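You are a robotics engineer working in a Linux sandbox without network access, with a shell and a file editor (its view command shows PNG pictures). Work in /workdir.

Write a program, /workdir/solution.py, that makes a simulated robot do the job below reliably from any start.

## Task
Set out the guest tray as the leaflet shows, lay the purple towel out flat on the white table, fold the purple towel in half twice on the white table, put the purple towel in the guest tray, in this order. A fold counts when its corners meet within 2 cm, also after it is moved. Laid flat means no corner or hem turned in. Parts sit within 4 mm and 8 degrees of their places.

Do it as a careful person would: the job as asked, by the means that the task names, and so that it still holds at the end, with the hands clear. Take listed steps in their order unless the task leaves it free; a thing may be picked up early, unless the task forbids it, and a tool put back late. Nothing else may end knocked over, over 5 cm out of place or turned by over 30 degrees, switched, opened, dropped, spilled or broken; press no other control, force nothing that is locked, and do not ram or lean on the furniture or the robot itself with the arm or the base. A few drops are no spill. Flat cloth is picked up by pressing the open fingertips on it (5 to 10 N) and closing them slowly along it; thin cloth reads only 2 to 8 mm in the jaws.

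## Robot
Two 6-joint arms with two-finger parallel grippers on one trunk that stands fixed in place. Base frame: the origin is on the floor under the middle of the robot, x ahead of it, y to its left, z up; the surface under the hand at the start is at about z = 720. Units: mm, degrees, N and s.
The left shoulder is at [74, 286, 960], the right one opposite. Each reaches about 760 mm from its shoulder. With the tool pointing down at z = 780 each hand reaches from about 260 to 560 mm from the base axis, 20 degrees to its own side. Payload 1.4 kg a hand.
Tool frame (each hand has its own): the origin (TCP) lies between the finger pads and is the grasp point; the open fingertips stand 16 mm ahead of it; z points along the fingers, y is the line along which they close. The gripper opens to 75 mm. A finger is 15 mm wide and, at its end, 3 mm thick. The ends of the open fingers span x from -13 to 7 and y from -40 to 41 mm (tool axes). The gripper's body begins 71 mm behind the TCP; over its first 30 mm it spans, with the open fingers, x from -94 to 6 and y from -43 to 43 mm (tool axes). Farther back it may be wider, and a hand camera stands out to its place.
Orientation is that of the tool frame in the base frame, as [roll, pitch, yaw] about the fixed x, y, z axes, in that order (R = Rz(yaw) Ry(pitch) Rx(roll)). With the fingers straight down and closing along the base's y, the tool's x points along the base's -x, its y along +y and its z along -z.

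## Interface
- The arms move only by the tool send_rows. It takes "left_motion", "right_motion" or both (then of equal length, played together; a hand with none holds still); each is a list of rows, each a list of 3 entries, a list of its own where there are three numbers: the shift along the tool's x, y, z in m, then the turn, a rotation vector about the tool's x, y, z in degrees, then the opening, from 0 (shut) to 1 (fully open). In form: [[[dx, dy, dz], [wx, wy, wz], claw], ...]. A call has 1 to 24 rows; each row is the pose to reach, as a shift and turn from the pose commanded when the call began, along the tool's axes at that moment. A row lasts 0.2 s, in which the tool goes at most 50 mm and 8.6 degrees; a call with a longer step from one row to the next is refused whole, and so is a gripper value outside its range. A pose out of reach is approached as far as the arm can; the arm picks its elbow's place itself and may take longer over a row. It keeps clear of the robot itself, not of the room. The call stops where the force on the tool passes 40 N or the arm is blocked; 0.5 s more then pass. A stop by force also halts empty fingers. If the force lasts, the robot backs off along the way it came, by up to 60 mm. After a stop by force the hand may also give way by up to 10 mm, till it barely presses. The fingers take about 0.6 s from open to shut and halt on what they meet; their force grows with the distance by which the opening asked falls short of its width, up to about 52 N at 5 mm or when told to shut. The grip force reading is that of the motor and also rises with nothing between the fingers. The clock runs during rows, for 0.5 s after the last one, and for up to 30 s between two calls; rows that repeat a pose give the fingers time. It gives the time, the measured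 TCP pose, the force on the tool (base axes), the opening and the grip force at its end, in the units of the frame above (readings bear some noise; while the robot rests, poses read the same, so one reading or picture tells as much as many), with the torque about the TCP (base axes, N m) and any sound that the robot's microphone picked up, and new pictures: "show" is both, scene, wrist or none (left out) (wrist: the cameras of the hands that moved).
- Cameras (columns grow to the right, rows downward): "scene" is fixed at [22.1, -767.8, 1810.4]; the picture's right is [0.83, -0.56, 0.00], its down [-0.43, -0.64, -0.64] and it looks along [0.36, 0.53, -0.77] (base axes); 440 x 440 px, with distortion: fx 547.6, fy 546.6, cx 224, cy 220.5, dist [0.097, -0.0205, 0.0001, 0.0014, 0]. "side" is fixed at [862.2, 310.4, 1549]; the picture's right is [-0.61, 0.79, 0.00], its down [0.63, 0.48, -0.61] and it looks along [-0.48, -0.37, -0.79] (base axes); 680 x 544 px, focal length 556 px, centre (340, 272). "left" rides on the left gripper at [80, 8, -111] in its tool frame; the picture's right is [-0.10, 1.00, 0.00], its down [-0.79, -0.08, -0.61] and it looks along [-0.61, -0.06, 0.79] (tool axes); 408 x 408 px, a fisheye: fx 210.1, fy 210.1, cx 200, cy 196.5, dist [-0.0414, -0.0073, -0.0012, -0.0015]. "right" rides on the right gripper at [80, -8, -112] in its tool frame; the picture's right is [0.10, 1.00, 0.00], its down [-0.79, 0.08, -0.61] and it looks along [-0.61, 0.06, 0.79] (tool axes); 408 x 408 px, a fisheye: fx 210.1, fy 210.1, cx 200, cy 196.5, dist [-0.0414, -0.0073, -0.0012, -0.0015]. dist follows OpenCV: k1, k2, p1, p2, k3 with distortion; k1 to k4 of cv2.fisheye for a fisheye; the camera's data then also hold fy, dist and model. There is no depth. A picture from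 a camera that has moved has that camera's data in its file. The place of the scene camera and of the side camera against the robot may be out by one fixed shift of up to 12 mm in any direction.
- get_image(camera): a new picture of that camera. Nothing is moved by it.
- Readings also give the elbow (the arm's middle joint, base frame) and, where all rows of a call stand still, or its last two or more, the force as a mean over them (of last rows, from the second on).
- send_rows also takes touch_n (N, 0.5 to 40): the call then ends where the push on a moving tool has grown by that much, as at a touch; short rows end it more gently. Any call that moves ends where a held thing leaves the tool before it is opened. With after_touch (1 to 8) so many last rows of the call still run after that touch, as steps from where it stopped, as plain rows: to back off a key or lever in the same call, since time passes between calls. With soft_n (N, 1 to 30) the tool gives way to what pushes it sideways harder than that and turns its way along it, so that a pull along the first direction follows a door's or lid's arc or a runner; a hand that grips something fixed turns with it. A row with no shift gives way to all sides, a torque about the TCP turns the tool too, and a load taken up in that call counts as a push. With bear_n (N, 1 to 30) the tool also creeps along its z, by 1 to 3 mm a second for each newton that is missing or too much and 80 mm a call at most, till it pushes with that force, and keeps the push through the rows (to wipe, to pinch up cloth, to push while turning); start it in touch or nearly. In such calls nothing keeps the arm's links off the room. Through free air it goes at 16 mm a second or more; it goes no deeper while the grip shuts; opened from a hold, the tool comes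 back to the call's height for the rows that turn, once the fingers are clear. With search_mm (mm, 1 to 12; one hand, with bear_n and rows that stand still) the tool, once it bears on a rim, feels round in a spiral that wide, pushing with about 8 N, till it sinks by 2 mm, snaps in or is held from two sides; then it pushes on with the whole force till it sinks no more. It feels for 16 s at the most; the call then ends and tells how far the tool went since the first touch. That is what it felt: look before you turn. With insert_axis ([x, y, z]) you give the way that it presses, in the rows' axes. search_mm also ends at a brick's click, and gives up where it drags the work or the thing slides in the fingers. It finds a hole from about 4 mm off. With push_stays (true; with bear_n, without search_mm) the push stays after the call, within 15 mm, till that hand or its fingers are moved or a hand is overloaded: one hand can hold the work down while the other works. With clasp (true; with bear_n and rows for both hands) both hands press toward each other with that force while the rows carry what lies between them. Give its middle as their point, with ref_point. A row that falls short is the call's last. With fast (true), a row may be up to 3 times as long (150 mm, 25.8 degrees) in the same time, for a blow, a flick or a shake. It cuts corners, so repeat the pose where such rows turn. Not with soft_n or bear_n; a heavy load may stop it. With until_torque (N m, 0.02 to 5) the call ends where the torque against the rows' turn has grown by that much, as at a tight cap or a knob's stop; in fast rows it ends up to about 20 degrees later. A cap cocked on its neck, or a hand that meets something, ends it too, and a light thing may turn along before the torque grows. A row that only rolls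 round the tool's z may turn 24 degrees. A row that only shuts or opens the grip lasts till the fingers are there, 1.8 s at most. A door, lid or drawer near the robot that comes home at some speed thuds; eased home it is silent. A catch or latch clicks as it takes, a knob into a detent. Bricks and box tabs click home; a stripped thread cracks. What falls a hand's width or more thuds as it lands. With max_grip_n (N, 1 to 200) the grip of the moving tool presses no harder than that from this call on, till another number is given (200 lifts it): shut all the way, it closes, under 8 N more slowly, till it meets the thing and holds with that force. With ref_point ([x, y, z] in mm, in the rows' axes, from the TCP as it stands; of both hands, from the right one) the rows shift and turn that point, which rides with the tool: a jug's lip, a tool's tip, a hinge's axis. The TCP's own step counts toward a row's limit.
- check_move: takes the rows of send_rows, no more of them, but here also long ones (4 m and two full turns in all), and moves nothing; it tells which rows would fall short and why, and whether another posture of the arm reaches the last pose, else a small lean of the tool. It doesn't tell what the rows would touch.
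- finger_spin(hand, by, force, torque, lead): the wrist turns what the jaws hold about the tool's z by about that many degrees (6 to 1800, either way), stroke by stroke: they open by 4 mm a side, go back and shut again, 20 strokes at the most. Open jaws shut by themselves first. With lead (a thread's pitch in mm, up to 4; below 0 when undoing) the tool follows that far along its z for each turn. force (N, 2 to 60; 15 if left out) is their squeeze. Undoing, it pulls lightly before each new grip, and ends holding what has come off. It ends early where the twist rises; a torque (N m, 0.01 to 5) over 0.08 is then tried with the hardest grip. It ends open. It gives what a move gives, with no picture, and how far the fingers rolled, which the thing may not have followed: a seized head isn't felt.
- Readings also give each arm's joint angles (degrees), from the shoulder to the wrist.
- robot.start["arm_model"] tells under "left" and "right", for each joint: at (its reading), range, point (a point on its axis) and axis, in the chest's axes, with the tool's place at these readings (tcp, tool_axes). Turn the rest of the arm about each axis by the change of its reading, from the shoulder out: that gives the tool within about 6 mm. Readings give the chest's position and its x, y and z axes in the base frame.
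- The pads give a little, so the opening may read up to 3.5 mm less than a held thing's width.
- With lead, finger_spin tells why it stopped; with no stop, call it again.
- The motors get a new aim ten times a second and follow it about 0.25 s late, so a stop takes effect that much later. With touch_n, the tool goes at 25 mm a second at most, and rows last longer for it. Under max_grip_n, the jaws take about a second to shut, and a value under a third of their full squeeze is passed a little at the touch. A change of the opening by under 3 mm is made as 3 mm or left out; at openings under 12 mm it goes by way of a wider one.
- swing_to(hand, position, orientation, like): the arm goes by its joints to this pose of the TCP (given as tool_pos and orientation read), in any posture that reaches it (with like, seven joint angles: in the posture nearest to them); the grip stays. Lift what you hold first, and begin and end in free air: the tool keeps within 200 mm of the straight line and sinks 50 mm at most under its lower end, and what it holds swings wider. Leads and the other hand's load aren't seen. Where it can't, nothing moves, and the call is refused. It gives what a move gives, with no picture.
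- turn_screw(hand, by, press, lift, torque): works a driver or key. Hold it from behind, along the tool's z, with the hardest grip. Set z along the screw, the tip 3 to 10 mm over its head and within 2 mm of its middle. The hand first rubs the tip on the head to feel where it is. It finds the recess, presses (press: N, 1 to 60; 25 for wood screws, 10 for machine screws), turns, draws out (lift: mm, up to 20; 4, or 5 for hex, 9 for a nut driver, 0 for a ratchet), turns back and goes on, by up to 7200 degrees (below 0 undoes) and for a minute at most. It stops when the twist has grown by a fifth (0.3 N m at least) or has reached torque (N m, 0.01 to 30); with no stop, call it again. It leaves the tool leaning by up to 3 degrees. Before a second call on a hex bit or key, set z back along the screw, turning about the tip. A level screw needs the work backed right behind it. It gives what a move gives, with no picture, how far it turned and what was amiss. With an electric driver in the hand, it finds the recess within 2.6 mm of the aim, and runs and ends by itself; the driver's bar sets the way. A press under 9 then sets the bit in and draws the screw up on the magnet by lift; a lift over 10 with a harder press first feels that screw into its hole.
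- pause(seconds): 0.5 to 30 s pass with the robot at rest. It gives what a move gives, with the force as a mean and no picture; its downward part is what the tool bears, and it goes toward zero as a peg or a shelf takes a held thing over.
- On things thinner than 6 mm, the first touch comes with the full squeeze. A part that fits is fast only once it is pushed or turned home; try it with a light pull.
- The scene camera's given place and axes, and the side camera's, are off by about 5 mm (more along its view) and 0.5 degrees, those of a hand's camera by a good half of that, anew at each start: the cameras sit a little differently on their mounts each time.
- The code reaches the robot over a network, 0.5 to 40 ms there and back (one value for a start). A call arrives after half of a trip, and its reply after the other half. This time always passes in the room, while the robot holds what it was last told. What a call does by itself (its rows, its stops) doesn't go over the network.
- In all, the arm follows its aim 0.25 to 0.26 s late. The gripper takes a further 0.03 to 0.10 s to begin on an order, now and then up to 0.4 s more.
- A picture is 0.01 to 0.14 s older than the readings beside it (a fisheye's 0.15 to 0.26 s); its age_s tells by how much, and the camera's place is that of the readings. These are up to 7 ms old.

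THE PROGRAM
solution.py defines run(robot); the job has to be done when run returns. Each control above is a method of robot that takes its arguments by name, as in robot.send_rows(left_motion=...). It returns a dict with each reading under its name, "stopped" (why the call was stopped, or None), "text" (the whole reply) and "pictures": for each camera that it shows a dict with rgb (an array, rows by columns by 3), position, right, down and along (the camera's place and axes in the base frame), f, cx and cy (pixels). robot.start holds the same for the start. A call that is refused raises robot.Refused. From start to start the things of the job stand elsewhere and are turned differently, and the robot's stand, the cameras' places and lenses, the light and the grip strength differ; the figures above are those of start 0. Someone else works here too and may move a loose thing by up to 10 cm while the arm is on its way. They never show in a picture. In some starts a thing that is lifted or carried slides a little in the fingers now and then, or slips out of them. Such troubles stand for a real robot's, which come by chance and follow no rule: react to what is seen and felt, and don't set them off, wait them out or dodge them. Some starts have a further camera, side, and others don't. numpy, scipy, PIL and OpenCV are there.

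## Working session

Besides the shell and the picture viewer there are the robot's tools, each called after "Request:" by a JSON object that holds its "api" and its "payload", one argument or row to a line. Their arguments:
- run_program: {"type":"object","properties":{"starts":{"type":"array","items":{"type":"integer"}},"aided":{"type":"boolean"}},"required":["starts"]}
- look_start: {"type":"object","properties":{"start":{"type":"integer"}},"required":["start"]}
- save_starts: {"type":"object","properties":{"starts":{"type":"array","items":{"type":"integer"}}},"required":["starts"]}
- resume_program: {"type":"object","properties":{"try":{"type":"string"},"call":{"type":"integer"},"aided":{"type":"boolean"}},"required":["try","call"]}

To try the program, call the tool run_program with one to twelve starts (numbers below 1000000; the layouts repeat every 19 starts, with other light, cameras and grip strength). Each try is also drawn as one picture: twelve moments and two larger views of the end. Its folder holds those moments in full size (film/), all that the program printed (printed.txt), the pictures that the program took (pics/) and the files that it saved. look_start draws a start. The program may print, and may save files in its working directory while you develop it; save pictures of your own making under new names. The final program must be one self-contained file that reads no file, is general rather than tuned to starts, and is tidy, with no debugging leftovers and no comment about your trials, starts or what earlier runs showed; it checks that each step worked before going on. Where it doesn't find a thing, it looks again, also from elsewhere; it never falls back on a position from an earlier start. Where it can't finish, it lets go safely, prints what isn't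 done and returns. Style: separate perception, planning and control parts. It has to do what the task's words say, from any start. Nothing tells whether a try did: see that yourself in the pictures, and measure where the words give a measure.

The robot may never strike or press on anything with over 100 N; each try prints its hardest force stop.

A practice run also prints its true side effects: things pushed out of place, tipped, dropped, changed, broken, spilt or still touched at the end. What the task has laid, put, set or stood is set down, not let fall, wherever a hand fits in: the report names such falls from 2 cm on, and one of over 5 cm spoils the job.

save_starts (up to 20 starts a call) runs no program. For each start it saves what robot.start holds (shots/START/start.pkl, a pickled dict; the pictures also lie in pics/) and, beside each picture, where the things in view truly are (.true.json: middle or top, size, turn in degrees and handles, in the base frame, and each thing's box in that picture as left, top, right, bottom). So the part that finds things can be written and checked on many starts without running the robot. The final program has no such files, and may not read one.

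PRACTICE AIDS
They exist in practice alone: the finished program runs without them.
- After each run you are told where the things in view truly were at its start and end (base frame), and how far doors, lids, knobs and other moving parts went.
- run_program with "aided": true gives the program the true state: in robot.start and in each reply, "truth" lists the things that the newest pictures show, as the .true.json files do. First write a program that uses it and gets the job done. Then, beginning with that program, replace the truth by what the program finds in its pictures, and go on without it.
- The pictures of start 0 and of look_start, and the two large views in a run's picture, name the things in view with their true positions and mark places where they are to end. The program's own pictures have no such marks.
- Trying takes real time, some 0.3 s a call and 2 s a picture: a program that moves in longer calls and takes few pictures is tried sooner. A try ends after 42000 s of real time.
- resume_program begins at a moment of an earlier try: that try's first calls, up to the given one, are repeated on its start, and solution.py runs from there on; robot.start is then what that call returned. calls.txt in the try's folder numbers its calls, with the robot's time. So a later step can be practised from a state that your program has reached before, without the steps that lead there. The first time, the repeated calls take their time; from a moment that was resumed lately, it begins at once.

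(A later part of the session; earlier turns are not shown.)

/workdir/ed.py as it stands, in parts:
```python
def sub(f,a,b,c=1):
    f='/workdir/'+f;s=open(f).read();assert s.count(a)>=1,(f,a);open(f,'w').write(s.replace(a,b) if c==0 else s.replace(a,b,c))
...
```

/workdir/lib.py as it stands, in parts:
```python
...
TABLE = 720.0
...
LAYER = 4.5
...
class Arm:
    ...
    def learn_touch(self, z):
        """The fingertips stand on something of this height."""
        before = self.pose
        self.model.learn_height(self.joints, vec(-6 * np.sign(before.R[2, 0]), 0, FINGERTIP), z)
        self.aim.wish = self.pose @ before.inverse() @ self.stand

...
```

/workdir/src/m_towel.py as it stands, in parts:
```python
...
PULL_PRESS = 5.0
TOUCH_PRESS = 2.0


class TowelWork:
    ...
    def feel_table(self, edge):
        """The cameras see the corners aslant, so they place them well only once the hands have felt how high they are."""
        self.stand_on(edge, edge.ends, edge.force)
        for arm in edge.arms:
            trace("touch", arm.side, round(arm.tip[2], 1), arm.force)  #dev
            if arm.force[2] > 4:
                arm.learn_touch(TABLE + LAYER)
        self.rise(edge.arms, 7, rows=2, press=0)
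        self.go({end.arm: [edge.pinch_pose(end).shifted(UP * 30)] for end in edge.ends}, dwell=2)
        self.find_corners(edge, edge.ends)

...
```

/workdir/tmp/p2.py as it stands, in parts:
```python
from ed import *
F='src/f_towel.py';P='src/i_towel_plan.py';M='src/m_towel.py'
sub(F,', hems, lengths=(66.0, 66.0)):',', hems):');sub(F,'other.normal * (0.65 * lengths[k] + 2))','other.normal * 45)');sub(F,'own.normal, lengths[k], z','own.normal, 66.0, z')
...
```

```bash
cd /workdir && cat src/j_control.py src/k_scene.py src/z_run.py
```

```text
# =============================================================================
# Control: moving the true hands through the world
# =============================================================================

MOST_ROWS = 24
JOINT_STEP = vec(7.5, 7.5, 7.5, 7.5, 7.5, 10.0)


class Trouble(Exception):
    """A step did not work."""


def in_steps(starts, waypoints, stride, swing, least=1):
    """Poses for one row each, taking several hands together in straight lines through their waypoints."""
    rows = []
    for goals in waypoints:
        steps = [start.step_to(goal) for start, goal in zip(starts, goals)]
        count = max(least, *[math.ceil(max(norm(step[:3]) / stride, norm(step[3:]) / swing)) for step in steps])
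        rows += [[start.blend(goal, (k + 1) / count) for start, goal in zip(starts, goals)] for k in range(count)]
        starts = goals
    return rows


@dataclass
class Aim:
    """What an arm is told: the pose as its motors read it, the opening, and how hard the fingertips press down.

    `wish` is the true pose that this is meant to bring about, `slack` the side of its friction that each joint
    is on, and `spare` what else its aim needs to be ahead of it.
    """

    pose: Pose
    opening: float
    press: float = 0.0
    wish: Pose = None
    slack: np.ndarray = 0.0
    spare: np.ndarray = 0.0
    rows: int = 1


class Body:
    """The robot's controls, with its latest readings."""

    def __init__(self, robot):
        self.robot = robot
        self.left, self.right = Arm(self, "left"), Arm(self, "right")
        self.take(robot.start)

    def take(self, readings):
        self.readings = readings
        for arm in (self.left, self.right):
            arm.joints = arm.model.joints_of(readings, arm.side)
            arm.width = float(readings[arm.side + "_gripper_width"])
            arm.force = np.array(readings[arm.side + "_force"], float)

    def send(self, aims, **options):
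        """Sends {arm: [aim for each row]}; gives why the call ended early, or None."""
        motions = {arm.side + "_motion": arm.rows_for(own) for arm, own in aims.items()}
        self.take(self.robot.send_rows(**motions, **options))
        ended = self.readings["stopped"] or next((key for key in self.readings if "out of reach" in key), None)
        for arm, own in aims.items():
            arm.aim = own[-1]
            if ended:
                arm.aim = Aim(read_pose(self.readings, arm.side), own[-1].opening)
        return ended

    def move(self, goals, stride=35.0, swing=7.0, rows=1, dwell=0, opening=None, press=None, **options):
        """Takes {arm: [waypoints]} together in straight lines, in at least so many rows, while the opening and
        the press change evenly to the given ones. Gives why that ended early, or None."""
        arms = list(goals)
        count = max(len(own) for own in goals.values())
        waypoints = [[own[min(k, len(own) - 1)] for own in goals.values()] for k in range(count)]
        starts = [arm.stand for arm in arms]
        path = in_steps(starts, waypoints, stride, swing)
        if len(path) < rows:
            path = [[start.blend(goal, (k + 1) / rows) for start, goal in zip(starts, waypoints[-1])] for k in range(rows)]
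        ramp = np.r_[np.arange(1, len(path) + 1) / len(path), np.ones(dwell)]
        path += [path[-1]] * dwell
        wishes = {}
        for k, arm in enumerate(arms):
            openings = arm.aim.opening + (0 if opening is None else opening - arm.aim.opening) * ramp
            presses = arm.aim.press + (0 if press is None else press - arm.aim.press) * ramp
            wishes[arm] = list(zip([poses[k] for poses in path], openings, presses))
        done, ended = 0, None
        while done < len(path) and not ended:
            aims = {arm: [arm.aim] for arm in arms}
            for together in zip(*[arm.aims_for(wishes[arm][done:done + MOST_ROWS]) for arm in arms]):
                parts = in_steps([own[-1].pose for own in aims.values()], [[aim.pose for aim in together]], 48.0, 8.4,
                                 min(max(aim.rows for aim in together), 8))
                if len(aims[arms[0]]) + len(parts) > MOST_ROWS + 1:
                    break
                for k, (own, aim) in enumerate(zip(aims.values(), together)):
                    own += [replace(aim, pose=poses[k]) for poses in parts]
                done += 1
            ended = self.send({arm: own[1:] for arm, own in aims.items()}, **options)
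        return ended

    def settle(self, goals, tolerance=1.0, tries=3, **options):
        """Takes out what the soft joints leave of the way to {arm: pose}."""
        for _ in range(tries):
            off = {arm: [goal] for arm, goal in goals.items() if norm((arm.pose.p - goal.p) * vec(1, 1, 0.5)) > tolerance}
            if off:
                self.move(off, dwell=1, **options)

    def shift(self, arms, shift, **options):
        return self.move({arm: [arm.stand.shifted(shift)] for arm in arms}, **options)

    def jaws(self, arms, opening, **options):
        """Takes the fingers there with the hands at rest."""
        return self.send({arm: [replace(arm.aim, opening=opening)] for arm in arms}, **options)

    def pause(self, seconds):
        self.take(self.robot.pause(seconds=seconds))


class Arm:
    """One arm, spoken to in poses of its true hand in the world."""

    def __init__(self, body, side):
        start = body.robot.start
        self.body, self.side = body, side
        self.model = ArmModel(start, side)
        self.given_mount = read_pose(start, side).inverse() @ camera_pose(start["pictures"][side])
        self.mount = self.given_mount
        self.mount_errors, self.whites = [], []
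        self.joints = self.width = self.force = None
        self.aim = Aim(read_pose(start, side), FULL_OPENING)

    @property
    def pose(self):
        return self.model.true_chain(self.joints)[0]

    @property
    def tip(self):
        return self.pose.outward(UP * FINGERTIP)

    @property
    def stand(self):
        """Where the next move starts. Pressed fingertips stick, so their place tells little about the aim."""
        return self.aim.wish if self.aim.press else self.pose

    def aims_for(self, wishes):
        """Aims that take the true hand from where it is through these (pose, opening, press).

        Each joint keeps the lead that its aim has over it in free air. The lead is changed by what
        friction takes where the joint turns back, and by what the joint gives under the press.
        """
        model, joints, slack, spare = self.model, self.joints, self.aim.slack, self.aim.spare
        if self.aim.press:
            joints = self._joints_for(self.aim.wish, joints)
        else:
            told = model.solve(self.aim.pose, joints, model.chain)
            spare = 0.0 if told is None else told - joints - model.lead(joints, slack, 0.0)
        aims = []
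        for pose, opening, press in wishes:
            before, joints = joints, self._joints_for(pose, joints)
            slack = np.clip(slack + (joints - before) / 0.15, -1, 1)
            told = model.chain(joints + spare + model.lead(joints, slack, press))[0]
            rows = int(np.max(np.abs(joints - before) / JOINT_STEP) + 0.9) or 1
            aims.append(Aim(told, opening, press, pose, slack, spare, rows))
        return aims

    def _joints_for(self, pose, near):
        """Where the arm is too short for the pose, the hand leans outward till it gets there."""
        outward = direction(heading(pose.p - self.model.base))
        for lean in range(0, 50, 2):
            joints = self.model.solve(Pose(pose.p, turn(vec(outward[1], -outward[0], 0) * lean) @ pose.R), near)
            if joints is not None and self.model.to_stops(joints)[2:4].min() > 1.0:
                return joints
        raise Trouble(f"the {self.side} hand can't reach {np.round(pose.p)}")

    def move(self, *waypoints, **options):
        return self.body.move({self: waypoints}, **options)

    def shift(self, shift, **options):
        return self.move(self.stand.shifted(shift), **options)

    def settle(self, goal, **options):
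        self.body.settle({self: goal}, **options)

    def jaws(self, opening, **options):
        return self.body.jaws([self], opening, **options)

    def ease_to(self, goal, tries=4):
        """Comes to a pose finely: each joint arrives the way that it will go on turning when the hand sinks."""
        for _ in range(tries):
            joints = self._joints_for(goal, self.joints)
            higher = self._joints_for(goal.shifted(UP * 3), joints)
            run_up = self.model.true_chain(higher + np.where(higher - joints > 0.01, 0.4, -0.4))[0]
            ended = self.move(run_up, run_up, goal, stride=12, dwell=2)
            trace("  ease", goal.step_to(self.pose) * 10)  #dev
            if norm(self.pose.p - goal.p) > 10:
                ended = ended or "something is in its way"
            if ended or norm((self.pose.p - goal.p)[:2]) < 0.6:
                break
        return ended

    def can_reach(self, *waypoints):
        """Whether the robot would let the hand go through these poses to the last one."""
        aims = self.aims_for([(pose, self.aim.opening, 0.0) for pose in waypoints[-MOST_ROWS:]])
        reply = self.body.robot.check_move(**{self.side + "_motion": self.rows_for(aims)})
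        "short" in reply["text"] and trace("  reach", reply["text"][26:150])  #dev
        return not any("would fall short" in key for key in reply)

    def rows_for(self, aims):
        steps = [self.aim.pose.inverse() @ aim.pose for aim in aims]
        return [[(step.p / 1000).tolist(), turn_vector(step.R).tolist(), float(np.clip(aim.opening / FULL_OPENING, 0, 1))]
                for step, aim in zip(steps, aims)]

    def learn_touch(self, z):
        """The fingertips stand on something of this height."""
        before = self.pose
        self.model.learn_height(self.joints, vec(-6 * np.sign(before.R[2, 0]), 0, FINGERTIP), z)
        self.aim.wish = self.pose @ before.inverse() @ self.stand

    def picture(self):
        picture = self.body.robot.get_image(camera=self.side)["pictures"][self.side]
        return View(picture, self.pose @ self.mount, self.mount, self.width, self.whites)

    def learn_mount(self, view):
        errors = measure_mount(view, self.given_mount)
        if errors is not None:
            self.mount_errors.append(errors)
            self.mount = view.mount = self.given_mount.nudged(np.median(self.mount_errors, axis=0))


# =============================================================================
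# The job: finding the tray, and teaching each arm where it truly is
# =============================================================================

# Places from the tray's middle, heights, yaws and leans; the last two of each hand are spares.
TEACHING_STATIONS = {
    "left": ((-20, 150, 890, -70, 10), (70, 130, 860, -20, 15), (20, 110, 900, 50, 0), (0, 170, 930, -40, 15), (0, 150, 900, 10, 0)),
    "right": ((0, -120, 930, 0, 10), (0, -60, 880, -60, 0), (20, 0, 880, 30, 20), (-30, 130, 880, 80, 25), (0, 0, 940, 0, 0), (0, -80, 900, 45, 10)),
}


class Scene:
    """Where the tray and its board are. Every picture that shows the tray refines the model of its arm."""

    def __init__(self, body):
        self.body = body
        self.tray = self.board = None
        self.bay_taken = False

    def look(self, arm):
        view = arm.picture()
        fit = fit_tray(view, self.tray, vec(3, 3, 3, 0.6, 0.6, 0.6), (5, 3, 2, 2))
        if fit.share < 0.4 and fit.agreeing < 150 and self._find_moved_tray(view):
            return view
        if fit.agreeing > 45 and fit.share > 0.4:
            view.camera = view.camera.nudged(fit.values)
            arm.model.learn(arm.joints, arm.mount, view.camera, fit.information)
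        return view

    def _find_moved_tray(self, view):
        rough = search_tray(view, self.tray.yaw + np.arange(-30.0, 31.0, 5.0))
        if rough is None:
            return False
        fit = fit_tray(view, rough, vec(15, 15, 1, 0.2, 0.2, 4), (10, 7, 5, 3, 2, 2))
        if fit.agreeing < 150 or fit.share < 0.6:
            return False
        tray = view.camera @ view.camera.nudged(fit.values).inverse() @ rough
        self.tray = on_floor(tray.outward(UP * TRAY_TOP), tray.yaw)
        return True

    def sight_tray(self, arm):
        """Teaches an arm that may still be far off; tells whether its picture showed the tray."""
        view = arm.picture()
        arm.learn_mount(view)
        tray = self.tray or search_tray(view)
        if tray is None:
            return False
        for start in (view.camera, match_tray_area(view, tray)):
            view.camera = start
            for reaches in ((12, 9, 7, 5, 3, 2), (4, 3, 2, 2)):
                fit = fit_tray(view, tray, vec(60, 60, 60, 10, 10, 10), reaches)
                view.camera = view.camera.nudged(fit.values)
            if fit.agreeing > 130 and fit.share > 0.55:
                if self.tray is None:
                    self.tray, self.board = tray, tray @ on_floor(BOARD_MIDDLE)
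                arm.model.learn(arm.joints, arm.mount, view.camera, fit.information)
                return True
        return False

    def find_tray(self):
        left, right = self.body.left, self.body.right
        if self.sight_tray(left) or self.sight_tray(right):
            return
        for y in (-200.0, -350.0, -80.0):
            right.move(Pose((380, y, 980), hand_axes()), dwell=2)
            if self.sight_tray(right):
                return
        raise Trouble("the tray isn't found")

    def teach(self, arm):
        """Shows the tray to the hand's camera in several postures."""
        stations, seen = TEACHING_STATIONS[arm.side], 0
        for x, y, z, yaw, lean in stations:
            pose = in_reach(arm.model, self.tray.p + vec(x, y, z), yaw, lean)
            if arm.model.room(pose) > 2:
                arm.move(pose, dwell=2)
                seen += self.sight_tray(arm)
            if seen == len(stations) - 2:
                break
        if seen < 2:
            raise Trouble(f"the {arm.side} hand's camera doesn't show the tray clearly")

    def get_ready(self):
        left = self.body.left
        self.find_tray()
        self.teach(left)
        left.move(in_reach(left.model, (330, max(self.tray.p[1] + 450, 250), 930), 0.0, 10.0))
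        self.teach(self.body.right)
        self.centre_on_robot()

    def centre_on_robot(self):
        """The tray was first placed by an arm that hadn't been taught; it is where both shoulders come out right."""
        models = [self.body.left.model, self.body.right.model]
        for _ in range(12):
            shift = -np.mean([model.errors[9:12] for model in models], axis=0) * vec(1, 1, 0)
            self.tray, self.board = self.tray.shifted(shift), self.board.shifted(shift)
            for model in models:
                model.shift_sightings(shift)


# =============================================================================
# The job as a whole
# =============================================================================


def run(robot):
    body = Body(robot)
    scene = Scene(body)
    tray, towel = TrayWork(body, scene), TowelWork(body, scene)
    steps = [("finding the tray", scene.get_ready, None),
             ("setting out the tray", tray.set_out, tray.let_go),
             ("laying the towel flat", towel.lay_flat, towel.let_go),
             ("folding the towel twice", towel.fold_twice, towel.let_go),
             ("putting the towel in the tray", towel.put_in_tray, towel.let_go),
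             ("checking the tray", tray.set_out, tray.let_go)]
    for done, (name, step, let_go) in enumerate(steps):
        try:
            step()
        except (Trouble, robot.Refused) as trouble:
            print(f"Stopped at {name}: {trouble}. Not done: {', '.join(name for name, _, _ in steps[done:])}.")
            trace("STOPPED", name, trouble)  #dev
            with contextlib.suppress(Trouble, robot.Refused):
                if let_go:
                    let_go()
            return
    print("The tray is set out, and the towel lies folded in it.")
```

```bash
cd /workdir && cat exp/dev.py && cat dry.py && cat build.py && cat src/g_kinematics.py
```

```text
# ---------------------------------------------------------------- development harness
import os, pickle, builtins, traceback, copy
real_run = run
np.set_printoptions(precision=1, suppress=True, linewidth=220)
START = int(os.getcwd().split('start')[-1].split('_')[0]) if 'start' in os.getcwd() else 0
VARIANT = START // 19
_out = open('out.txt', 'w') if 'runs' in os.getcwd() else None
def say(*a): builtins.print(*a, file=_out, flush=True)
def wall():
    open('.t', 'w').write('x'); return os.stat('.t').st_mtime
class Recorder:
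    def __init__(s, robot):
        s.robot = robot; s.start = robot.start; s.Refused = robot.Refused; s.truth = {}; s.raw = {}; s.scene = s.frame = s.view = None; s.fv = open('views.pkl', 'wb'); s.n = 0; s.t0 = wall(); s.f = open('log.pkl', 'wb'); s.clock = 0
        s.keep('start', {}, robot.start)
    def keep(s, name, kw, res):
        for t in res.get('truth', []): s.raw[t['name']] = t
        if getattr(s.scene, 'centred', 0) and s.frame is None and 'bamboo guest tray' in s.raw:
            t = s.raw['bamboo guest tray']; s.frame = s.scene.tray @ on_floor(t['centre'], t['yaw'] + 90).inverse(); say('frame', s.scene.tray.p - at_height(t['centre'], 0), round(s.frame.yaw, 1))
        for k, t in s.raw.items():
            s.truth[k] = t if s.frame is None or 'centre' not in t else {**t, 'centre': s.frame.outward(t['centre']), 'yaw': t.get('yaw', 0) + s.frame.yaw, **({'own_corners': s.frame.outward(t['own_corners'])} if 'own_corners' in t else {})}
        s.clock = res.get('clock', s.clock); small = dict(res); s.flush_view()
        if name != 'start': small['pictures'] = {k: {**p, 'rgb': cv2.imencode('.jpg', np.asarray(p['rgb']), [cv2.IMWRITE_JPEG_QUALITY, 97, cv2.IMWRITE_JPEG_SAMPLING_FACTOR, cv2.IMWRITE_JPEG_SAMPLING_FACTOR_444])[1].ravel()} for k, p in res.get('pictures', {}).items()}
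        pickle.dump((name, kw, small), s.f); s.f.flush(); return res
    def flush_view(s):
        if s.view is not None and s.scene is not None and s.scene.tray is not None:
            n, side, v, hand, tag, truth = s.view
            pickle.dump(dict(n=n, side=side, camera=(v.camera.p, v.camera.R), mount=(v.mount.p, v.mount.R), opening=v.opening, hand=(hand.p, hand.R), tag=tag, tray=(s.scene.tray.p, s.scene.tray.R), truth=truth), s.fv); s.fv.flush()
        s.view = None
    def __getattr__(s, name):
        def call(**kw):
            s.n += 1
            res = s.keep(name, kw, getattr(s.robot, name)(**kw))
            odd = [f'{k}:{str(v)[:70]}' for k, v in res.items() if ('short' in k or 'sound' in k or 'reach' in k) and v]
            if res.get('stopped') or odd: say(f'   #{s.n} t={s.clock}', (res.get('stopped') or '')[:90], odd or '')
            return res
        return call
    def mark(s, *a): say(f'#{s.n} t={s.clock:.0f} w={wall() - s.t0:.0f}', *a)
    def state(s, body, scene):
        pickle.dump(dict(n=s.n, tray=(scene.tray.p, scene.tray.R), board=(scene.board.p, scene.board.R), truth=s.truth, start={k: v for k, v in s.start.items() if k != 'pictures'} | {'pictures': {k: {**p, 'rgb': None} for k, p in s.start['pictures'].items()}},
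                         **{a.side: (a.aim.pose.p, a.aim.pose.R, a.aim.opening, a.aim.press, a.aim.slack, a.model.errors, a.model.sightings, a.mount.p, a.mount.R) for a in (body.left, body.right)}), open(f'state{s.n}.pkl', 'wb'))
    def towel(s, tag='', cam=None):
        if cam: s.get_image(camera=cam)
        if 'purple towel' not in s.truth: return s.mark('STAGE', tag)
        t = s.truth['purple towel']; C = np.array(t['own_corners'])
        s.mark('TOWEL', tag, np.round(C).astype(int).tolist(), 'sides', np.linalg.norm(C - np.roll(C, -1, 0), axis=1).astype(int), 'top', t['top_z'], 'open', t['lies_open']); return C
REC = []
def fmt(a):
    if isinstance(a, (tuple, list)) and any(isinstance(b, np.ndarray) for b in a): return ' '.join(fmt(b) for b in a) + ' |'
    return str(np.round(a).astype(int).tolist()).replace(' ', '') if isinstance(a, np.ndarray) else str(a).replace(', ', ',')
NAMES={'shampoo bottle':'small shampoo bottle','conditioner bottle':'small conditioner bottle','body wash bottle':'small body wash bottle','lotion bottle':'small lotion bottle','soap dish':'china soap dish','soap':'guest soap','jar':'cotton pad jar','lid':'wooden jar lid'}
def trace(*a, truth=False, part=None):
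    t = REC[0].truth.get('purple towel') if truth else None; more = ['TRUE', fmt(np.array(t['own_corners'])), t['lies_open']] if t else []
    if part is not None and NAMES[part.name] in REC[0].truth:
        q = REC[0].truth[NAMES[part.name]]; T = REC[0].truth['bamboo guest tray']['centre']; c = at_height(q['centre'], q['foot_top_z'][0])
        more = ['| err', fmt(part.pose.outward(UP * part.shape.height / 2) - q['centre']), 'seat', fmt(c - at_height(T, 0) - part.seat), 'tilt', q['tilt']]
    REC[0].mark(*[fmt(round(b, 1) if isinstance(b, float) else b) for b in a], *more)
def keep_tags(rec, scene):
    tags = {}; look = scene.look
    def tagged(arm):
        v = look(arm); import sys; f = sys._getframe(2); w = f.f_locals.get('self'); p = f.f_locals.get('wanted') or f.f_locals.get('part') or getattr(w, 'load', None)
        if arm.side == 'right':
            tags[rec.n] = (f.f_code.co_name, p and p.name, v.camera.p, v.camera.R, v.mount.p, v.mount.R, v.opening, arm.pose.p, arm.pose.R, scene.tray.p, dict(rec.truth)); pickle.dump(tags, open('tags.pkl', 'wb'))
        return v
    scene.look = tagged
def begin(robot, teach=('left', 'right')):
    rec = Recorder(robot); REC[:] = [rec]; body = Body(rec); scene = Scene(body); L, R = body.left, body.right
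    if rec.truth:
        t = rec.truth['bamboo guest tray']['centre']; scene.tray = on_floor(t); scene.board = scene.tray @ on_floor(BOARD_MIDDLE)
    rec.fake = getattr(type(robot), 'fake', False)
    if rec.fake: scene.sight_tray = lambda arm: True; scene.look = lambda arm: arm.picture()
    scene.get_ready()
    rec.mark('taught')
    return rec, body, scene, L, R
def resumed(robot, path):
    S = pickle.load(open(path, 'rb')); now = robot.start; rec = Recorder(robot); REC[:] = [rec]; rec.start = S['start']; rec.truth = {**S['truth'], **rec.truth}; rec.fake = False
    body = Body(rec); scene = Scene(body); scene.tray = Pose(*S['tray']); scene.board = Pose(*S['board'])
    for a in (body.left, body.right):
        v = S[a.side]; a.aim = Aim(Pose(v[0], v[1]), v[2], slack=v[4]); a.model.errors, a.model.sightings, a.mount = v[5], v[6], Pose(v[7], v[8])
    body.pause(0.5)
    return rec, body, scene, body.left, body.right
_picture, _scene_init = Arm.picture, Scene.__init__
def picture(arm):
    import sys; v = _picture(arm); f = sys._getframe(1); tag = []
    while f and len(tag) < 5: tag.append(f.f_code.co_name); f = f.f_back
    if REC: REC[0].view = (REC[0].n, arm.side, v, arm.pose, tag, dict(REC[0].truth))
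    return v
def scene_init(s, body): _scene_init(s, body); REC[0].scene = s
Arm.picture, Scene.__init__ = picture, scene_init
_centre = Scene.centre_on_robot
def centre(s): s.first = s.tray; _centre(s); s.centred = 1
Scene.centre_on_robot = centre
def whole(robot):
    rec = Recorder(robot); REC[:] = [rec]; rec.fake = getattr(type(robot), 'fake', False)
    if rec.fake: fake_all(rec)
    real_run(rec); rec.mark('DONE'); rec.flush_view()
def fake_all(rec):
    def ready(scene):
        scene.tray = on_floor(rec.truth['bamboo guest tray']['centre']); scene.board = scene.tray @ on_floor(BOARD_MIDDLE)
    Scene.find_tray = ready; Scene.sight_tray = lambda s, arm: True; Scene.look = lambda s, arm: arm.picture()
    def true(p):
        t = rec.truth[NAMES[p.name]]; return on_floor(t['centre'], t['yaw'] + 90, t['foot_top_z'][0])
    G = globals(); G['locate'] = lambda p, *s: p.pose or true(p); G['fit_part'] = lambda s, p, pose, *a: Sighting(pose, 100, 100, .5)
    TrayWork.on_seat = lambda w, p, pose, *a: norm((pose.p - w.seat_of(p).p)[:2]) < 9; take = TrayWork.take
    def t(w, p, g):
        R = w.arm; jaws = R.jaws
        def j(o, **k): jaws(g.width); R.width = g.width
        R.jaws = j; take(w, p, g); R.jaws = jaws
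    TrayWork.take = t
    if os.environ.get('NOPARTS'): TrayWork.set_out = lambda w: None
    seq = []
    def rect(c, hx, hy, h=0, hems=(True, False)): return Outline([np.array(c) + turned(vec(a * hx, b * hy), h) for a, b in ((1, -1), (1, 1), (-1, 1), (-1, -1))], 1, hems)
    def find(*a):
        if not seq:
            p = Workplace(rec.scene.board); C = np.array(rec.truth['purple towel']['own_corners'])[:, :2]
            seq.extend([Outline(C, 1, (True, False)), rect((p.near + 205, p.middle), 205, 135), rect((394, p.middle), 102, 135), rect((432, p.middle + 90), 102, 135, -43), rect(p.turned, 135, 102, 4, (False, True)),
                        rect((392, p.turned[1]), 68, 102, 0, (False, True)), rect(p.stacked + 25, 68, 102, 38, (False, True)), rect(p.stacked + vec(*eval(os.environ.get('OFF', '0,0'))), 102, 68, p.stacked_heading + float(os.environ.get('DH', 0))), rect(rec.scene.tray.p[:2] + BAY, 102, 68)])
            if C[:2, 0].mean() < p.far - 30: seq.insert(1, rect((p.far - 120, p.middle), 120, 135))
        return seq.pop(0)
    G['find_towel'] = find; ClothSight.edge = ClothSight.stripe = lambda *a, **k: None; ClothSight.corner = lambda s, guess, *a: guess
def run(robot):
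    try: globals().get('experiment', whole)(robot)
    except Exception: say('CRASH', *[l.split(', ', 1)[-1][:150] for l in traceback.format_exc().split('\n')[1:] if l.startswith('  File') or not l.startswith(' ')][-6:]); builtins.print('failed, see out.txt')
"""kinematic dry run: python dry.py start [start...]"""
import sys,os,json,glob,pickle,runpy
from lib import *
from t96 import dists
class Refused(Exception): pass
class Fake:
    Refused=Refused;fake=True
    def __init__(s,k):
        s.start=pickle.load(open(f'/workdir/shots/{k%19}/start.pkl','rb'));T={}
        for f in glob.glob(f'/workdir/shots/{k%19}/pics/*.true.json'):
            for t in json.load(open(f))['things']: T[t['name']]=t
        s.start['truth']=list(T.values());s.start['stopped']=None;s.r={k:v for k,v in s.start.items() if k!='truth'};s.m={h:ArmModel(s.start,h) for h in('left','right')}
    def send_rows(s,**kw):
        r=dict(s.r);n=0;Q={h:[s.m[h].joints_of(r,h)] for h in s.m}
        for h in s.m:
            rows=kw.get(h+'_motion')
            if not rows: continue
            n=len(rows);assert n<=24
            p0=read_pose(r,h);last=Pose();q=s.m[h].joints_of(r,h)
            for d,w,g in rows:
                P=Pose(np.array(d)*1000,turn(w));st=last.step_to(P);assert norm(st[:3])<50 and norm(st[3:])<8.6,st;last=P
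                qq=q;q=s.m[h].solve(p0@P,q,s.m[h].chain);assert q is not None,(h,qq,(p0@P).p,d);lim=s.m[h].limits
                Q[h].append(q)
                if (q<lim[:,0]+2).any() or (q>lim[:,1]-2).any(): s.limit(h,q,(p0@P).p)
            P=p0@P;r[h+'_tool_pos']=P.p;r[h+'_orientation']=Rotation.from_matrix(P.R).as_euler('xyz',degrees=True);r[h+'_joint angles']=np.insert(q,2,0);r[h+'_gripper_width']=max(g*75,15.)
        d=min(dists(s.m,Q['left'][min(k,len(Q['left'])-1)],Q['right'][min(k,len(Q['right'])-1)])[0]+(k,) for k in range(0,n+1,2))
        if d[0]<128 and d[1:3]!=('body','body') and os.environ.get('NEAR'): print('   NEAR',round(r['clock']),d,np.round(r['left_tool_pos']),np.round(r['right_tool_pos']))
        r['clock']+=n*.2+.5;s.r=r;return r
    def limit(s,h,q,p):
        if s.r['clock']!=getattr(s,'lc',-1) and getattr(s,'nl',0)<3: print('   LIMIT',round(s.r['clock']),h,q.round(),p.round());s.nl=getattr(s,'nl',0)+1
        s.lc=s.r['clock']
    def check_move(s,**kw): return {'text':''}
    def pause(s,seconds): return s.r
    def get_image(s,camera): return {'pictures':{camera:s.start['pictures'][camera]}}
for k in map(int,sys.argv[1:]):
    d=f'/workdir/tmp/dry_start{k}';os.makedirs(d,exist_ok=True);os.chdir(d);print('=====',k)
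    runpy.run_path('/workdir/solution.py')['run'](Fake(k))
import glob,sys
def source(final=False):
    text=''.join(open(f).read() for f in sorted(glob.glob('/workdir/src/*.py')))
    return ''.join(l for l in text.splitlines(True) if not(final and l.rstrip().endswith('#dev')))
if __name__=='__main__':
    open('/workdir/lib.py','w').write(source()+'\ndef trace(*a,**k): pass\n')
    if len(sys.argv)>1: open('/workdir/solution.py','w').write(source(True) if sys.argv[1]=='final' else source()+'\n\n'+open('/workdir/exp/dev.py').read()+'\n\n'+open(sys.argv[1]).read())


# =============================================================================
# The arm's model: kinematics, and how far the true hand is from the read one
# =============================================================================


def read_pose(readings, side):
    axes = Rotation.from_euler("xyz", readings[side + "_orientation"], degrees=True).as_matrix()
    return Pose(readings[side + "_tool_pos"], axes)


class ArmModel:
    """An arm's chain with its errors: joint offsets, sag under its weight, and shifts at the base and the hand."""

    SPREAD = np.r_[[5.0], [3.0] * 5, [0.7] * 3, [15.0] * 3, [4.0] * 3, [1.0] * 3]
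    USUAL = np.r_[np.zeros(6), 1.0, -1.3, 1.3, np.zeros(9)]
    UNEXPLAINED = np.diag(vec(0.6, 0.6, 0.6, 0.12, 0.12, 0.12) ** 2)
    FRICTION_LAG = vec(0.16, 0.43, 0.33, 0.16, 0.2, 0.27)
    # The readings are unreliable near a straight elbow and near the stop of the wrist's pitch.
    KEEP_OFF = np.array([[0, 0], [0, 0], [39, 0], [0, -6], [0, 0], [0, 0]])
    STIFFNESS = vec(80.0, 70.0, 80.0, 22.0, 16.0, 16.0)

    def __init__(self, start, side):
        model = start["arm_model"][side]
        self.moving = [i for i, axis in enumerate(model["axis"]) if norm(axis) > 0.5]
        self.zero = np.array(model["at"])[self.moving]
        self.limits = np.array(model["range"])[self.moving] + self.KEEP_OFF
        self.points = np.array(model["point"])[self.moving]
        self.axes = np.array([unit(model["axis"][i]) for i in self.moving])
        self.chest = Pose(start["chest position"], np.array(start["chest axes"]).T)
        self.tool = Pose(model["tcp"], Rotation.from_matrix(np.array(model["tool_axes"]).T).as_matrix())
        self.errors = self.USUAL.copy()
        self.sightings = []

    @property
    def base(self):
        return self.chest.outward(self.points[0])

    def chain(self, joints):
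        """The read pose of the hand, and a point on each joint's axis with that axis."""
        frame, points, axes = self.chest, [], []
        for point, axis, angle in zip(self.points, self.axes, joints - self.zero):
            points.append(frame.outward(point))
            axes.append(frame.R @ axis)
            rotation = turn(axis * angle)
            frame = frame @ Pose(point - rotation @ point, rotation)
        return frame @ self.tool, np.array(points), np.array(axes)

    def true_chain(self, joints, errors=None):
        errors = self.errors if errors is None else errors
        hand, points, axes = self.chain(joints)
        levers = np.array([points[4], points[4], hand.p]) - points[1:4]
        weight = (axes[1:4, 1] * levers[:, 0] - axes[1:4, 0] * levers[:, 1]) / 300.0
        hand, points, axes = self.chain(joints + errors[:6] + np.r_[0, weight * errors[6:9], 0, 0])
        return hand.shifted(errors[9:12]) @ Pose(errors[12:15], turn(errors[15:])), points + errors[9:12], axes

    def lead(self, joints, slack, press):
        """Degrees by which the aim must be ahead of each joint, against its friction and to press down."""
        hand, points, axes = self.chain(joints)
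        torques = -press * np.cross(axes, hand.outward(UP * FINGERTIP) - points)[:, 2] / 1000
        return self.FRICTION_LAG * slack + np.degrees(torques / self.STIFFNESS)

    def solve(self, target, joints, chain=None):
        """Joint angles near the given ones that put the hand at the target; None if there are none."""
        for _ in range(25):
            hand, points, axes = (chain or self.true_chain)(joints)
            miss = hand.step_to(target)
            if norm(miss) < 0.03:
                return joints
            slopes = np.vstack([np.radians(np.cross(axes, hand.p - points)).T, axes.T])
            step = np.linalg.solve(slopes.T @ slopes + 1e-3 * np.eye(6), slopes.T @ miss)
            joints = joints + step * min(1.0, 25.0 / np.abs(step).max())
        return None

    def room(self, target):
        """Degrees that the tightest joint has left with the hand at the target; negative if out of reach."""
        outward = heading(target.p - self.base)
        sense = self.axes[0, 2]
        rest = self.zero[0] + sense * wrap(outward - heading(self.tool.p - self.points[0]))
        roll = self.zero[5] + np.sign(self.axes[5, 2]) * wrap(
            heading(target.R[:, 1]) - heading(self.tool.R[:, 1]) - sense * (rest - self.zero[0]))
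        joints = self.solve(target, vec(rest, 35.0, 90.0, 45.0, 90.0, roll))
        if joints is None:
            return -1.0
        return self.to_stops(joints).min()

    def to_stops(self, joints):
        """Degrees that each joint has left, whether it is where it reads or where it seems to be."""
        both = np.array([joints, joints + self.errors[:6]])
        return np.minimum(both - self.limits[:, 0], self.limits[:, 1] - both).min(axis=0)

    def joints_of(self, readings, side):
        """Joint angles that agree with the finer reading of the tool's pose."""
        rough = np.array(readings[side + "_joint angles"], float)[self.moving]
        fine = self.solve(read_pose(readings, side), rough, self.chain)
        return rough if fine is None else fine

    def learn(self, joints, mount, camera, information):
        """Takes in a camera pose that a picture has shown."""
        covariance = 0.5 * np.linalg.inv(information + 1e-5 * np.eye(6)) + self.UNEXPLAINED
        weight = np.linalg.cholesky(np.linalg.inv(covariance)).T
        self._refit(lambda errors: weight @ (self.true_chain(joints, errors)[0] @ mount).step_to(camera))

    def learn_height(self, joints, point, z):
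        """Takes in the height at which a point of the hand has touched."""
        self._refit(lambda errors: (z - self.true_chain(joints, errors)[0].outward([point])[:, 2]) / 0.7)

    def _refit(self, miss):
        steps = 0.05 * np.eye(len(self.errors))
        for _ in range(3):
            here = miss(self.errors)
            slopes = np.stack([(here - miss(self.errors + step)) / 0.05 for step in steps], axis=1)
            newest = (slopes, here + slopes @ self.errors)
            self.errors = self._fitted(self.sightings + [newest])
        self.sightings.append(newest)

    def _fitted(self, sightings):
        rows = np.vstack([slopes for slopes, _ in sightings] + [np.diag(1 / self.SPREAD)])
        sides = np.concatenate([sides for _, sides in sightings] + [self.USUAL / self.SPREAD])
        return np.linalg.lstsq(rows, sides, rcond=None)[0]

    def shift_sightings(self, shift):
        """All that has been seen lay so much farther on than it was taken to."""
        self.sightings = [(slopes, sides + slopes[:, 9:12] @ shift) for slopes, sides in self.sightings]
        self.errors = self._fitted(self.sightings)
```

```bash
cd /workdir && python - <<'E'
from ed import *
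sub('src/m_towel.py','arm.learn_touch(TABLE + LAYER)','arm.learn_touch(TABLE + PRESSED_LAYER)')
sub('src/m_towel.py','TOUCH_PRESS = 2.0\n','TOUCH_PRESS = 2.0\nPRESSED_LAYER = 3.0\n')
E
cat ed.py; cat src/l_parts.py
```

```text
def sub(f,a,b,c=1):
    f='/workdir/'+f;s=open(f).read();assert s.count(a)>=1,(f,a);open(f,'w').write(s.replace(a,b) if c==0 else s.replace(a,b,c))
def between(f,a,b,new):
    f='/workdir/'+f;s=open(f).read();i=s.index(a);j=s.index(b,i) if b else len(s);open(f,'w').write(s[:i]+new+s[j:])


# =============================================================================
# The job: setting out the tray
# =============================================================================

GRIP_FORCE, FULL_GRIP = 20.0, 200.0
FEATHER_PRESS = 0.5
SLIDE_MARGIN = 25.0
MOST_TROUBLES = 14
MOST_MOVES = 26
# Hand poses from which to look: x and y from the board's middle, z and yaw.
OVER_BOARD = ((10, -180, 955, 0), (0, -170, 945, -80), (20, -40, 945, 0), (90, -150, 940, -20), (0, -290, 955, -30),
              (10, 120, 945, 30), (-40, -60, 930, -70))
OVER_SEATS = ((20, -20, 935, 0), (20, -50, 925, -70), (70, -10, 925, 20)) + OVER_BOARD
# Shifts from the seen middle of a seat with which a part is tried in it.
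SEAT_TRIES = [vec(0, 0, 0)] * 2 + [at_height(direction(137.5 * k) * (0.8 + 0.15 * k), 0) for k in range(9)]


class TrayWork:
    """The right hand sets the parts on their seats in the leaflet's order.

    `placed` are the parts that were seen to sit there, `load` is the one in the fingers, and `held` its pose there.
    `failed` are the hand's poses in grasps that did not work, `doubted` the parts that had to be set again,
    `handled` the last part that the hand went for, and `sights` what it has seen since it last let go of one.
    """

    def __init__(self, body, scene):
        self.scene, self.arm = scene, body.right
        self.parts, self.placed, self.failed, self.doubted = leaflet_parts(), [], [], []
        self.load = self.held = self.handled = None
        self.sights = []

    @property
    def loose(self):
        return [part for part in self.parts if part not in self.placed]

    def set_out(self):
        moves = 0
        for _ in range(MOST_TROUBLES):
            try:
                self.survey(OVER_BOARD if self.loose else OVER_SEATS)
                if not self.loose:
                    break
                while self.loose and moves < MOST_MOVES:
                    moves += 1
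                    self.move_part(self.loose[0])
            except Trouble as trouble:
                print(f"Trying again: {trouble}.")
                trace("TROUBLE", trouble)  #dev
                self.let_go()
        self.arm.jaws(0, max_grip_n=FULL_GRIP)
        if self.loose:
            raise Trouble("these aren't in their places: " + ", ".join(part.name for part in self.loose))

    # Looking

    def sight(self):
        sight = PartSight(self.scene.look(self.arm), self.scene, self.parts)
        for part in self.placed:
            part.pose = self.seat_of(part)
        self.sights = self.sights[-2:] + [sight]
        return sight

    def seat_of(self, part):
        return self.scene.tray @ Pose(part.seat)

    def on_seat(self, part, pose, aside, rise):
        """Whether a part at this pose is no more than so far beside its seat and above it."""
        off, middle = self.seat_of(part).inverse() @ pose, UP * part.shape.height / 2
        shift = off.outward(middle) - middle
        trace("  seat", part.name, shift * 10, round(tilt_of(off), 1), round(wrap(off.yaw, 180)))  #dev
        return norm(shift[:2]) < aside and shift[2] < rise and (part.shape.round or abs(wrap(off.yaw, 180)) < 1.5 * aside)

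    def survey(self, viewpoints):
        """Finds the parts anew, from as many viewpoints as that takes. What bears a placed part is in its place too."""
        bases = [part.base for part in self.placed]
        missing = sorted((part for part in self.parts if part not in bases), key=lambda part: part.hue is None)
        self.sights = []
        for count, (x, y, z, yaw) in enumerate(viewpoints):
            self.travel(in_reach(self.arm.model, self.scene.board.outward((x, y, z)), yaw), opening=0)
            self.sight()
            for part in list(missing) if count else ():
                pose = locate(part, self.sights, 30.0 if part in self.placed else 12.0, part is self.handled and part in self.loose)
                if pose is not None:
                    missing.remove(part)
                    part.pose = pose
                    if part in self.placed and not self.on_seat(part, pose, 9.0, 9.0):
                        self.placed.remove(part)
            if not missing or (count > 2 and all(part in self.placed for part in missing)):
                return
        raise Trouble("these aren't found: " + ", ".join(part.name for part in missing))

    def watch(self, wanted):
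        """Keeps up with the loose parts; tells how far the wanted one is from where it was thought to be."""
        sight, before = self.sight(), wanted.pose
        for part in self.loose:
            level = sight.on_level(part.pose)
            seen = fit_part([sight] if level else self.sights, part, part.pose, sight.freedom(part.pose), (8, 5, 3, 2, 2))
            if level and not seen.sure and seen.in_sight > 60:
                trace("  lost", part.name, seen.agreeing, seen.in_sight)  #dev
                seen = next((found for found in sight.standing(part) if found.sure and sight.vacant(part, found.pose)), seen)
            if seen.sure:
                part.pose = seen.pose
            elif part is wanted and level:
                raise Trouble(f"the {part.name} isn't where it was")
        trace("  watch", wanted.name, (wanted.pose.p - before.p) * 10, part=wanted)  #dev
        return norm(before.step_to(wanted.pose) * vec(1, 1, 1, 0.5, 0.5, 0.5))

    def see_load(self):
        """Sees how the fingers have their load; gives how far the arm's model has it from where the picture does."""
        seen = self.sight()
        found = seen.in_fingers(self.load, self.held)
        if found.sure:
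            self.held = seen.view.hand.inverse() @ found.pose
        self.load.pose = seen.view.hand @ self.held
        bias = (self.arm.pose @ self.held).p - self.load.pose.p
        trace("  load", found.agreeing, found.in_sight, self.held.p * 10, "bias", bias * 10, part=self.load)  #dev
        return bias

    # Moving

    def heed(self, ended, goal):
        """Makes sure that a move has got to its goal, or as good as there."""
        if ended and "left the tool" in ended and self.load:
            name, self.load = self.load.name, None
            raise Trouble(f"the {name} has slipped out of the fingers")
        if ended and not ("out of reach" in ended and norm(self.arm.pose.p - goal.p) < 10):
            raise Trouble(f"a move of the right hand ended early ({ended})")

    def go(self, *waypoints, **options):
        self.heed(self.arm.move(*waypoints, **options), waypoints[-1])

    def ease_to(self, goal, **options):
        self.heed(self.arm.ease_to(goal, **options), goal)

    def way_to(self, goal, opening=0.0):
        """Poses that lead there over all that is in the way."""
        points = hand_points(max(self.arm.width, opening))
        if self.load:
            points = np.vstack([points, self.held.outward(part_points(self.load.shape))])
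        around = Surroundings(self.scene, [part for part in self.parts if part is not self.load])
        return around.way_over(self.arm.model, points, self.arm.pose, goal, SLIDE_MARGIN)

    def travel(self, goal, opening=None):
        self.go(*self.way_to(goal, opening or 0.0), opening=opening, stride=30, dwell=2)

    def reaches(self, hand):
        return self.arm.can_reach(*self.way_to(hand.shifted(UP * 60)), hand.shifted(vec(-5, 0, -3)))

    # Handling a part

    def around(self, part):
        return Surroundings(self.scene, others_of(part, self.parts), part.pose.outward(part_points(part.shape)))

    def plan(self, part, aside=False):
        """The grasp that takes the part to its seat, or else to a free spot where it can be taken better."""
        around, doubtful = self.around(part), []
        spots = around.free_spots(part) + around.lying_spots(part, self.arm.model.base)
        for target in spots if aside else [self.seat_of(part)] + spots:
            for grasp in plan_grasps(part, target, self.arm.model, around, crosswise=target in spots)[:20]:
                hand = part.pose @ grasp.grip
                untried = all(norm(hand.step_to(other)) > 12 for other in self.failed)
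                if untried and self.reaches(hand) and (tilt_of(part.pose) < 12 or self.reaches(grasp.target @ grasp.grip)):
                    trace("plan", part.name, "hand", round(swing_of(self.arm.model, hand)), round(lean_of(hand)), grasp.opening, "to", target.p, round(tilt_of(target)), len(doubtful))  #dev
                    return grasp
                doubtful.append(grasp)
        trace("plan doubtful", part.name, len(doubtful))  #dev
        return doubtful[len(self.failed) % min(len(doubtful), 3)] if doubtful else None

    def make_room(self, part):
        """Sets aside the nearest thing that keeps the fingers from this part."""
        points = part.pose.outward(part_points(part.shape))
        bases = [other.base for other in self.placed]
        gaps = {other: other.shape.distance(other.pose.inward(points)).min() - other.shape.height / 4
                for other in others_of(part, self.parts) if other not in bases}
        for other in sorted(gaps, key=gaps.get):
            if gaps[other] < 40 and self.plan(other, aside=True):
                self.placed = [placed for placed in self.placed if placed is not other]
                return self.move_part(other, aside=True)
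        raise Trouble(f"the fingers have no room at the {part.name}")

    def move_part(self, part, aside=False):
        self.handled = part
        if part.shape is DISH and not aside and self.on_seat(part, part.pose, 9.0, 9.0):
            self.ease_in(part)
            return self.check_seat(part)
        grasp = self.approach(part, aside)
        if grasp is None:
            return self.make_room(part)
        self.take(part, grasp)
        self.failed.pop()
        self.go(self.arm.pose.shifted(UP * 25), stride=10)
        if norm(grasp.target.p - self.seat_of(part).p) > 5:
            self.set_aside(grasp.target)
        else:
            self.insert(part)
            self.check_seat(part)

    def approach(self, part, aside):
        """Brings the open fingers just over the part, wherever it is by then; None if they have no room there."""
        for _ in range(4):
            grasp = self.plan(part, aside)
            if grasp is None:
                return None
            self.failed.append(part.pose @ grasp.grip)
            top = part.pose.outward(part_points(part.shape))[:, 2].max()
            self.travel(at_level(part.pose @ grasp.grip, max(top + 45, 835)), opening=grasp.opening)
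            if self.watch(part) < 8:
                self.go(at_level(part.pose @ grasp.grip, top + FINGERTIP + 8), stride=20, dwell=2)
                if self.watch(part) < 6:
                    return grasp
            self.failed.pop()
        raise Trouble(f"the {part.name} doesn't stay in one place")

    def take(self, part, grasp):
        arm, goal = self.arm, part.pose @ grasp.grip
        arm.settle(at_level(goal, arm.pose.p[2]), tries=2)
        if arm.move(goal, touch_n=7.0) and arm.pose.p[2] > goal.p[2] + 4:
            raise Trouble(f"the fingers met something at the {part.name}")
        arm.settle(goal, tries=2)
        arm.jaws(0, max_grip_n=GRIP_FORCE)
        if not -3.5 < arm.width - grasp.width < 2.5:
            raise Trouble(f"the {part.name} isn't in the fingers")
        self.load, self.held = part, Pose(-goal.inward(arm.pose.p) * vec(1, 0, 1)) @ grasp.grip.inverse()
        trace("shut", arm.width, goal.inward(arm.pose.p) * 10, part=part)  #dev

    def over(self, target, height):
        """The hand's pose that has the load so high over the target, turned about its axis as it is now."""
        spin = (target.inverse() @ self.load.pose).yaw
        spin = spin if self.load.shape.round else 180.0 * round(spin / 180)
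        return (target @ on_floor((0, 0), spin) @ self.held.inverse()).shifted(UP * height)

    def bring(self, target, height):
        """Takes the load to so high over the target."""
        choices = [pose @ self.held.inverse() for _, pose in spins(self.load, target, self.held, self.arm.model, self.around(self.load))]
        choices = choices or [self.over(target, 0.0)]
        self.travel(next((hand for hand in choices if self.reaches(hand)), choices[0]).shifted(UP * height))
        self.see_load()

    def sink(self, target, height, **options):
        """Lowers the load toward this height over the target, with no more than a light push; gives the height reached."""
        goal = self.over(target, height)
        ended = self.arm.move(goal, dwell=2, press=FEATHER_PRESS, touch_n=14.0, **options)
        if ended and "as much as was asked" not in ended:
            self.heed(ended, goal)
        reached = (self.arm.pose @ self.held).p - target.p
        trace("down", reached[2], reached[:2] * 10, self.arm.force)  #dev
        return reached[2]

    def set_aside(self, spot):
        self.bring(spot, SLIDE_MARGIN)
        self.sink(spot, -6.0, stride=5)
        self.release()

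    def insert(self, part):
        """Lowers the part into its seat. Where it stays on the rim, it is lifted and tried again."""
        rim = part.depth
        self.bring(self.seat_of(part), rim + SLIDE_MARGIN)
        self.ease_to(self.over(self.seat_of(part), max(rim + 5, 15)), tries=1)
        for shift in SEAT_TRIES:
            seat = self.seat_of(part).shifted(shift + self.see_load())
            self.ease_to(self.over(seat, rim + 3))
            if part.shape is DISH:
                return self.set_dish(seat)
            if self.sink(seat, rim - 8, stride=4) < max(rim - 4, rim / 2):
                self.sink(seat, -3.0, stride=5)
                return self.release()
            self.go(self.over(seat, max(rim + 6, 15)), dwell=2, press=0)
        raise Trouble(f"the {part.name} doesn't go into its place")

    def set_dish(self, seat):
        """The dish gives way in the fingers, so the hand can't feel a rim under it. It is let go and then eased in."""
        arm, dish = self.arm, self.load
        self.sink(seat, 1.0, stride=4)
        self.go(at_level(arm.stand, arm.pose.p[2] + 0.7), rows=2, dwell=1, press=0)
        self.release()
        self.ease_in(dish)

    def ease_in(self, dish):
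        """Two fingertips inside the dish push it to all four sides: where it is still on its frame, it drops in."""
        seat = self.seat_of(dish)
        over, inside, *strokes = easing_strokes(self.arm.model, seat)
        self.travel(over, opening=EASING_OPENING)
        self.scene.look(self.arm)
        self.go(inside, stride=8, dwell=1)
        self.arm.settle(inside, tries=1)
        for stroke in strokes:
            self.go(stroke, stride=4, dwell=1)
        self.go(inside.shifted(UP * 50), stride=12, dwell=2)
        dish.pose = seat

    def release(self):
        arm, part = self.arm, self.load
        part.pose, self.load, self.sights = arm.pose @ self.held, None, []
        arm.jaws(min(arm.width + 14.5, FULL_OPENING))
        trace("open", arm.width, part=part)  #dev
        self.go(arm.stand.shifted(UP * 48), stride=12, dwell=2, press=0)

    def check_seat(self, part):
        """A shallow seat, or a doubt, takes a second look from another side."""
        sights, leeway = [self.sight()], max(self.doubted.count(part) - 1, 0)

        def sits():
            level = part.shape is not DISH or tilt_of(seen.pose) < 2.3 + leeway
            return self.on_seat(part, seen.pose, 4.0 + leeway, part.depth / 2 - 1.0 + leeway) and level

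        seen = fit_part(sights, part, part.pose, RESTING, (8, 5, 3, 2, 2))
        if part.depth < 8 or not (seen.sure and sits()):
            yaw = 5.0 if abs(swing_of(self.arm.model, self.arm.pose)) > 40 else -80.0
            self.travel(in_reach(self.arm.model, (max(part.pose.p[0], 300), part.pose.p[1], 880), yaw))
            seen = fit_part(sights + [self.sight()], part, part.pose, RESTING, (8, 5, 3, 2, 2))
        trace("check", seen.agreeing, seen.in_sight, part=part)  #dev
        if seen.sure and not sits():
            part.pose = seen.pose
            self.doubted.append(part)
            raise Trouble(f"the {part.name} doesn't sit in its place")
        self.placed.append(part)

    def let_go(self):
        """Sets down what is still in the fingers, on the board if it can, and takes the hand up."""
        arm = self.arm
        if self.load and arm.width > self.load.shape.grip_width / 2:
            try:
                self.set_aside(self.around(self.load).free_spots(self.load)[0])
            except Trouble:
                if self.load:
                    arm.move(at_level(arm.pose, TABLE), touch_n=5.0)
        self.load = None
        arm.jaws(min(arm.width + 12, FULL_OPENING))
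        arm.move(at_level(arm.pose, max(arm.pose.p[2], 860)), stride=15, press=0)
```

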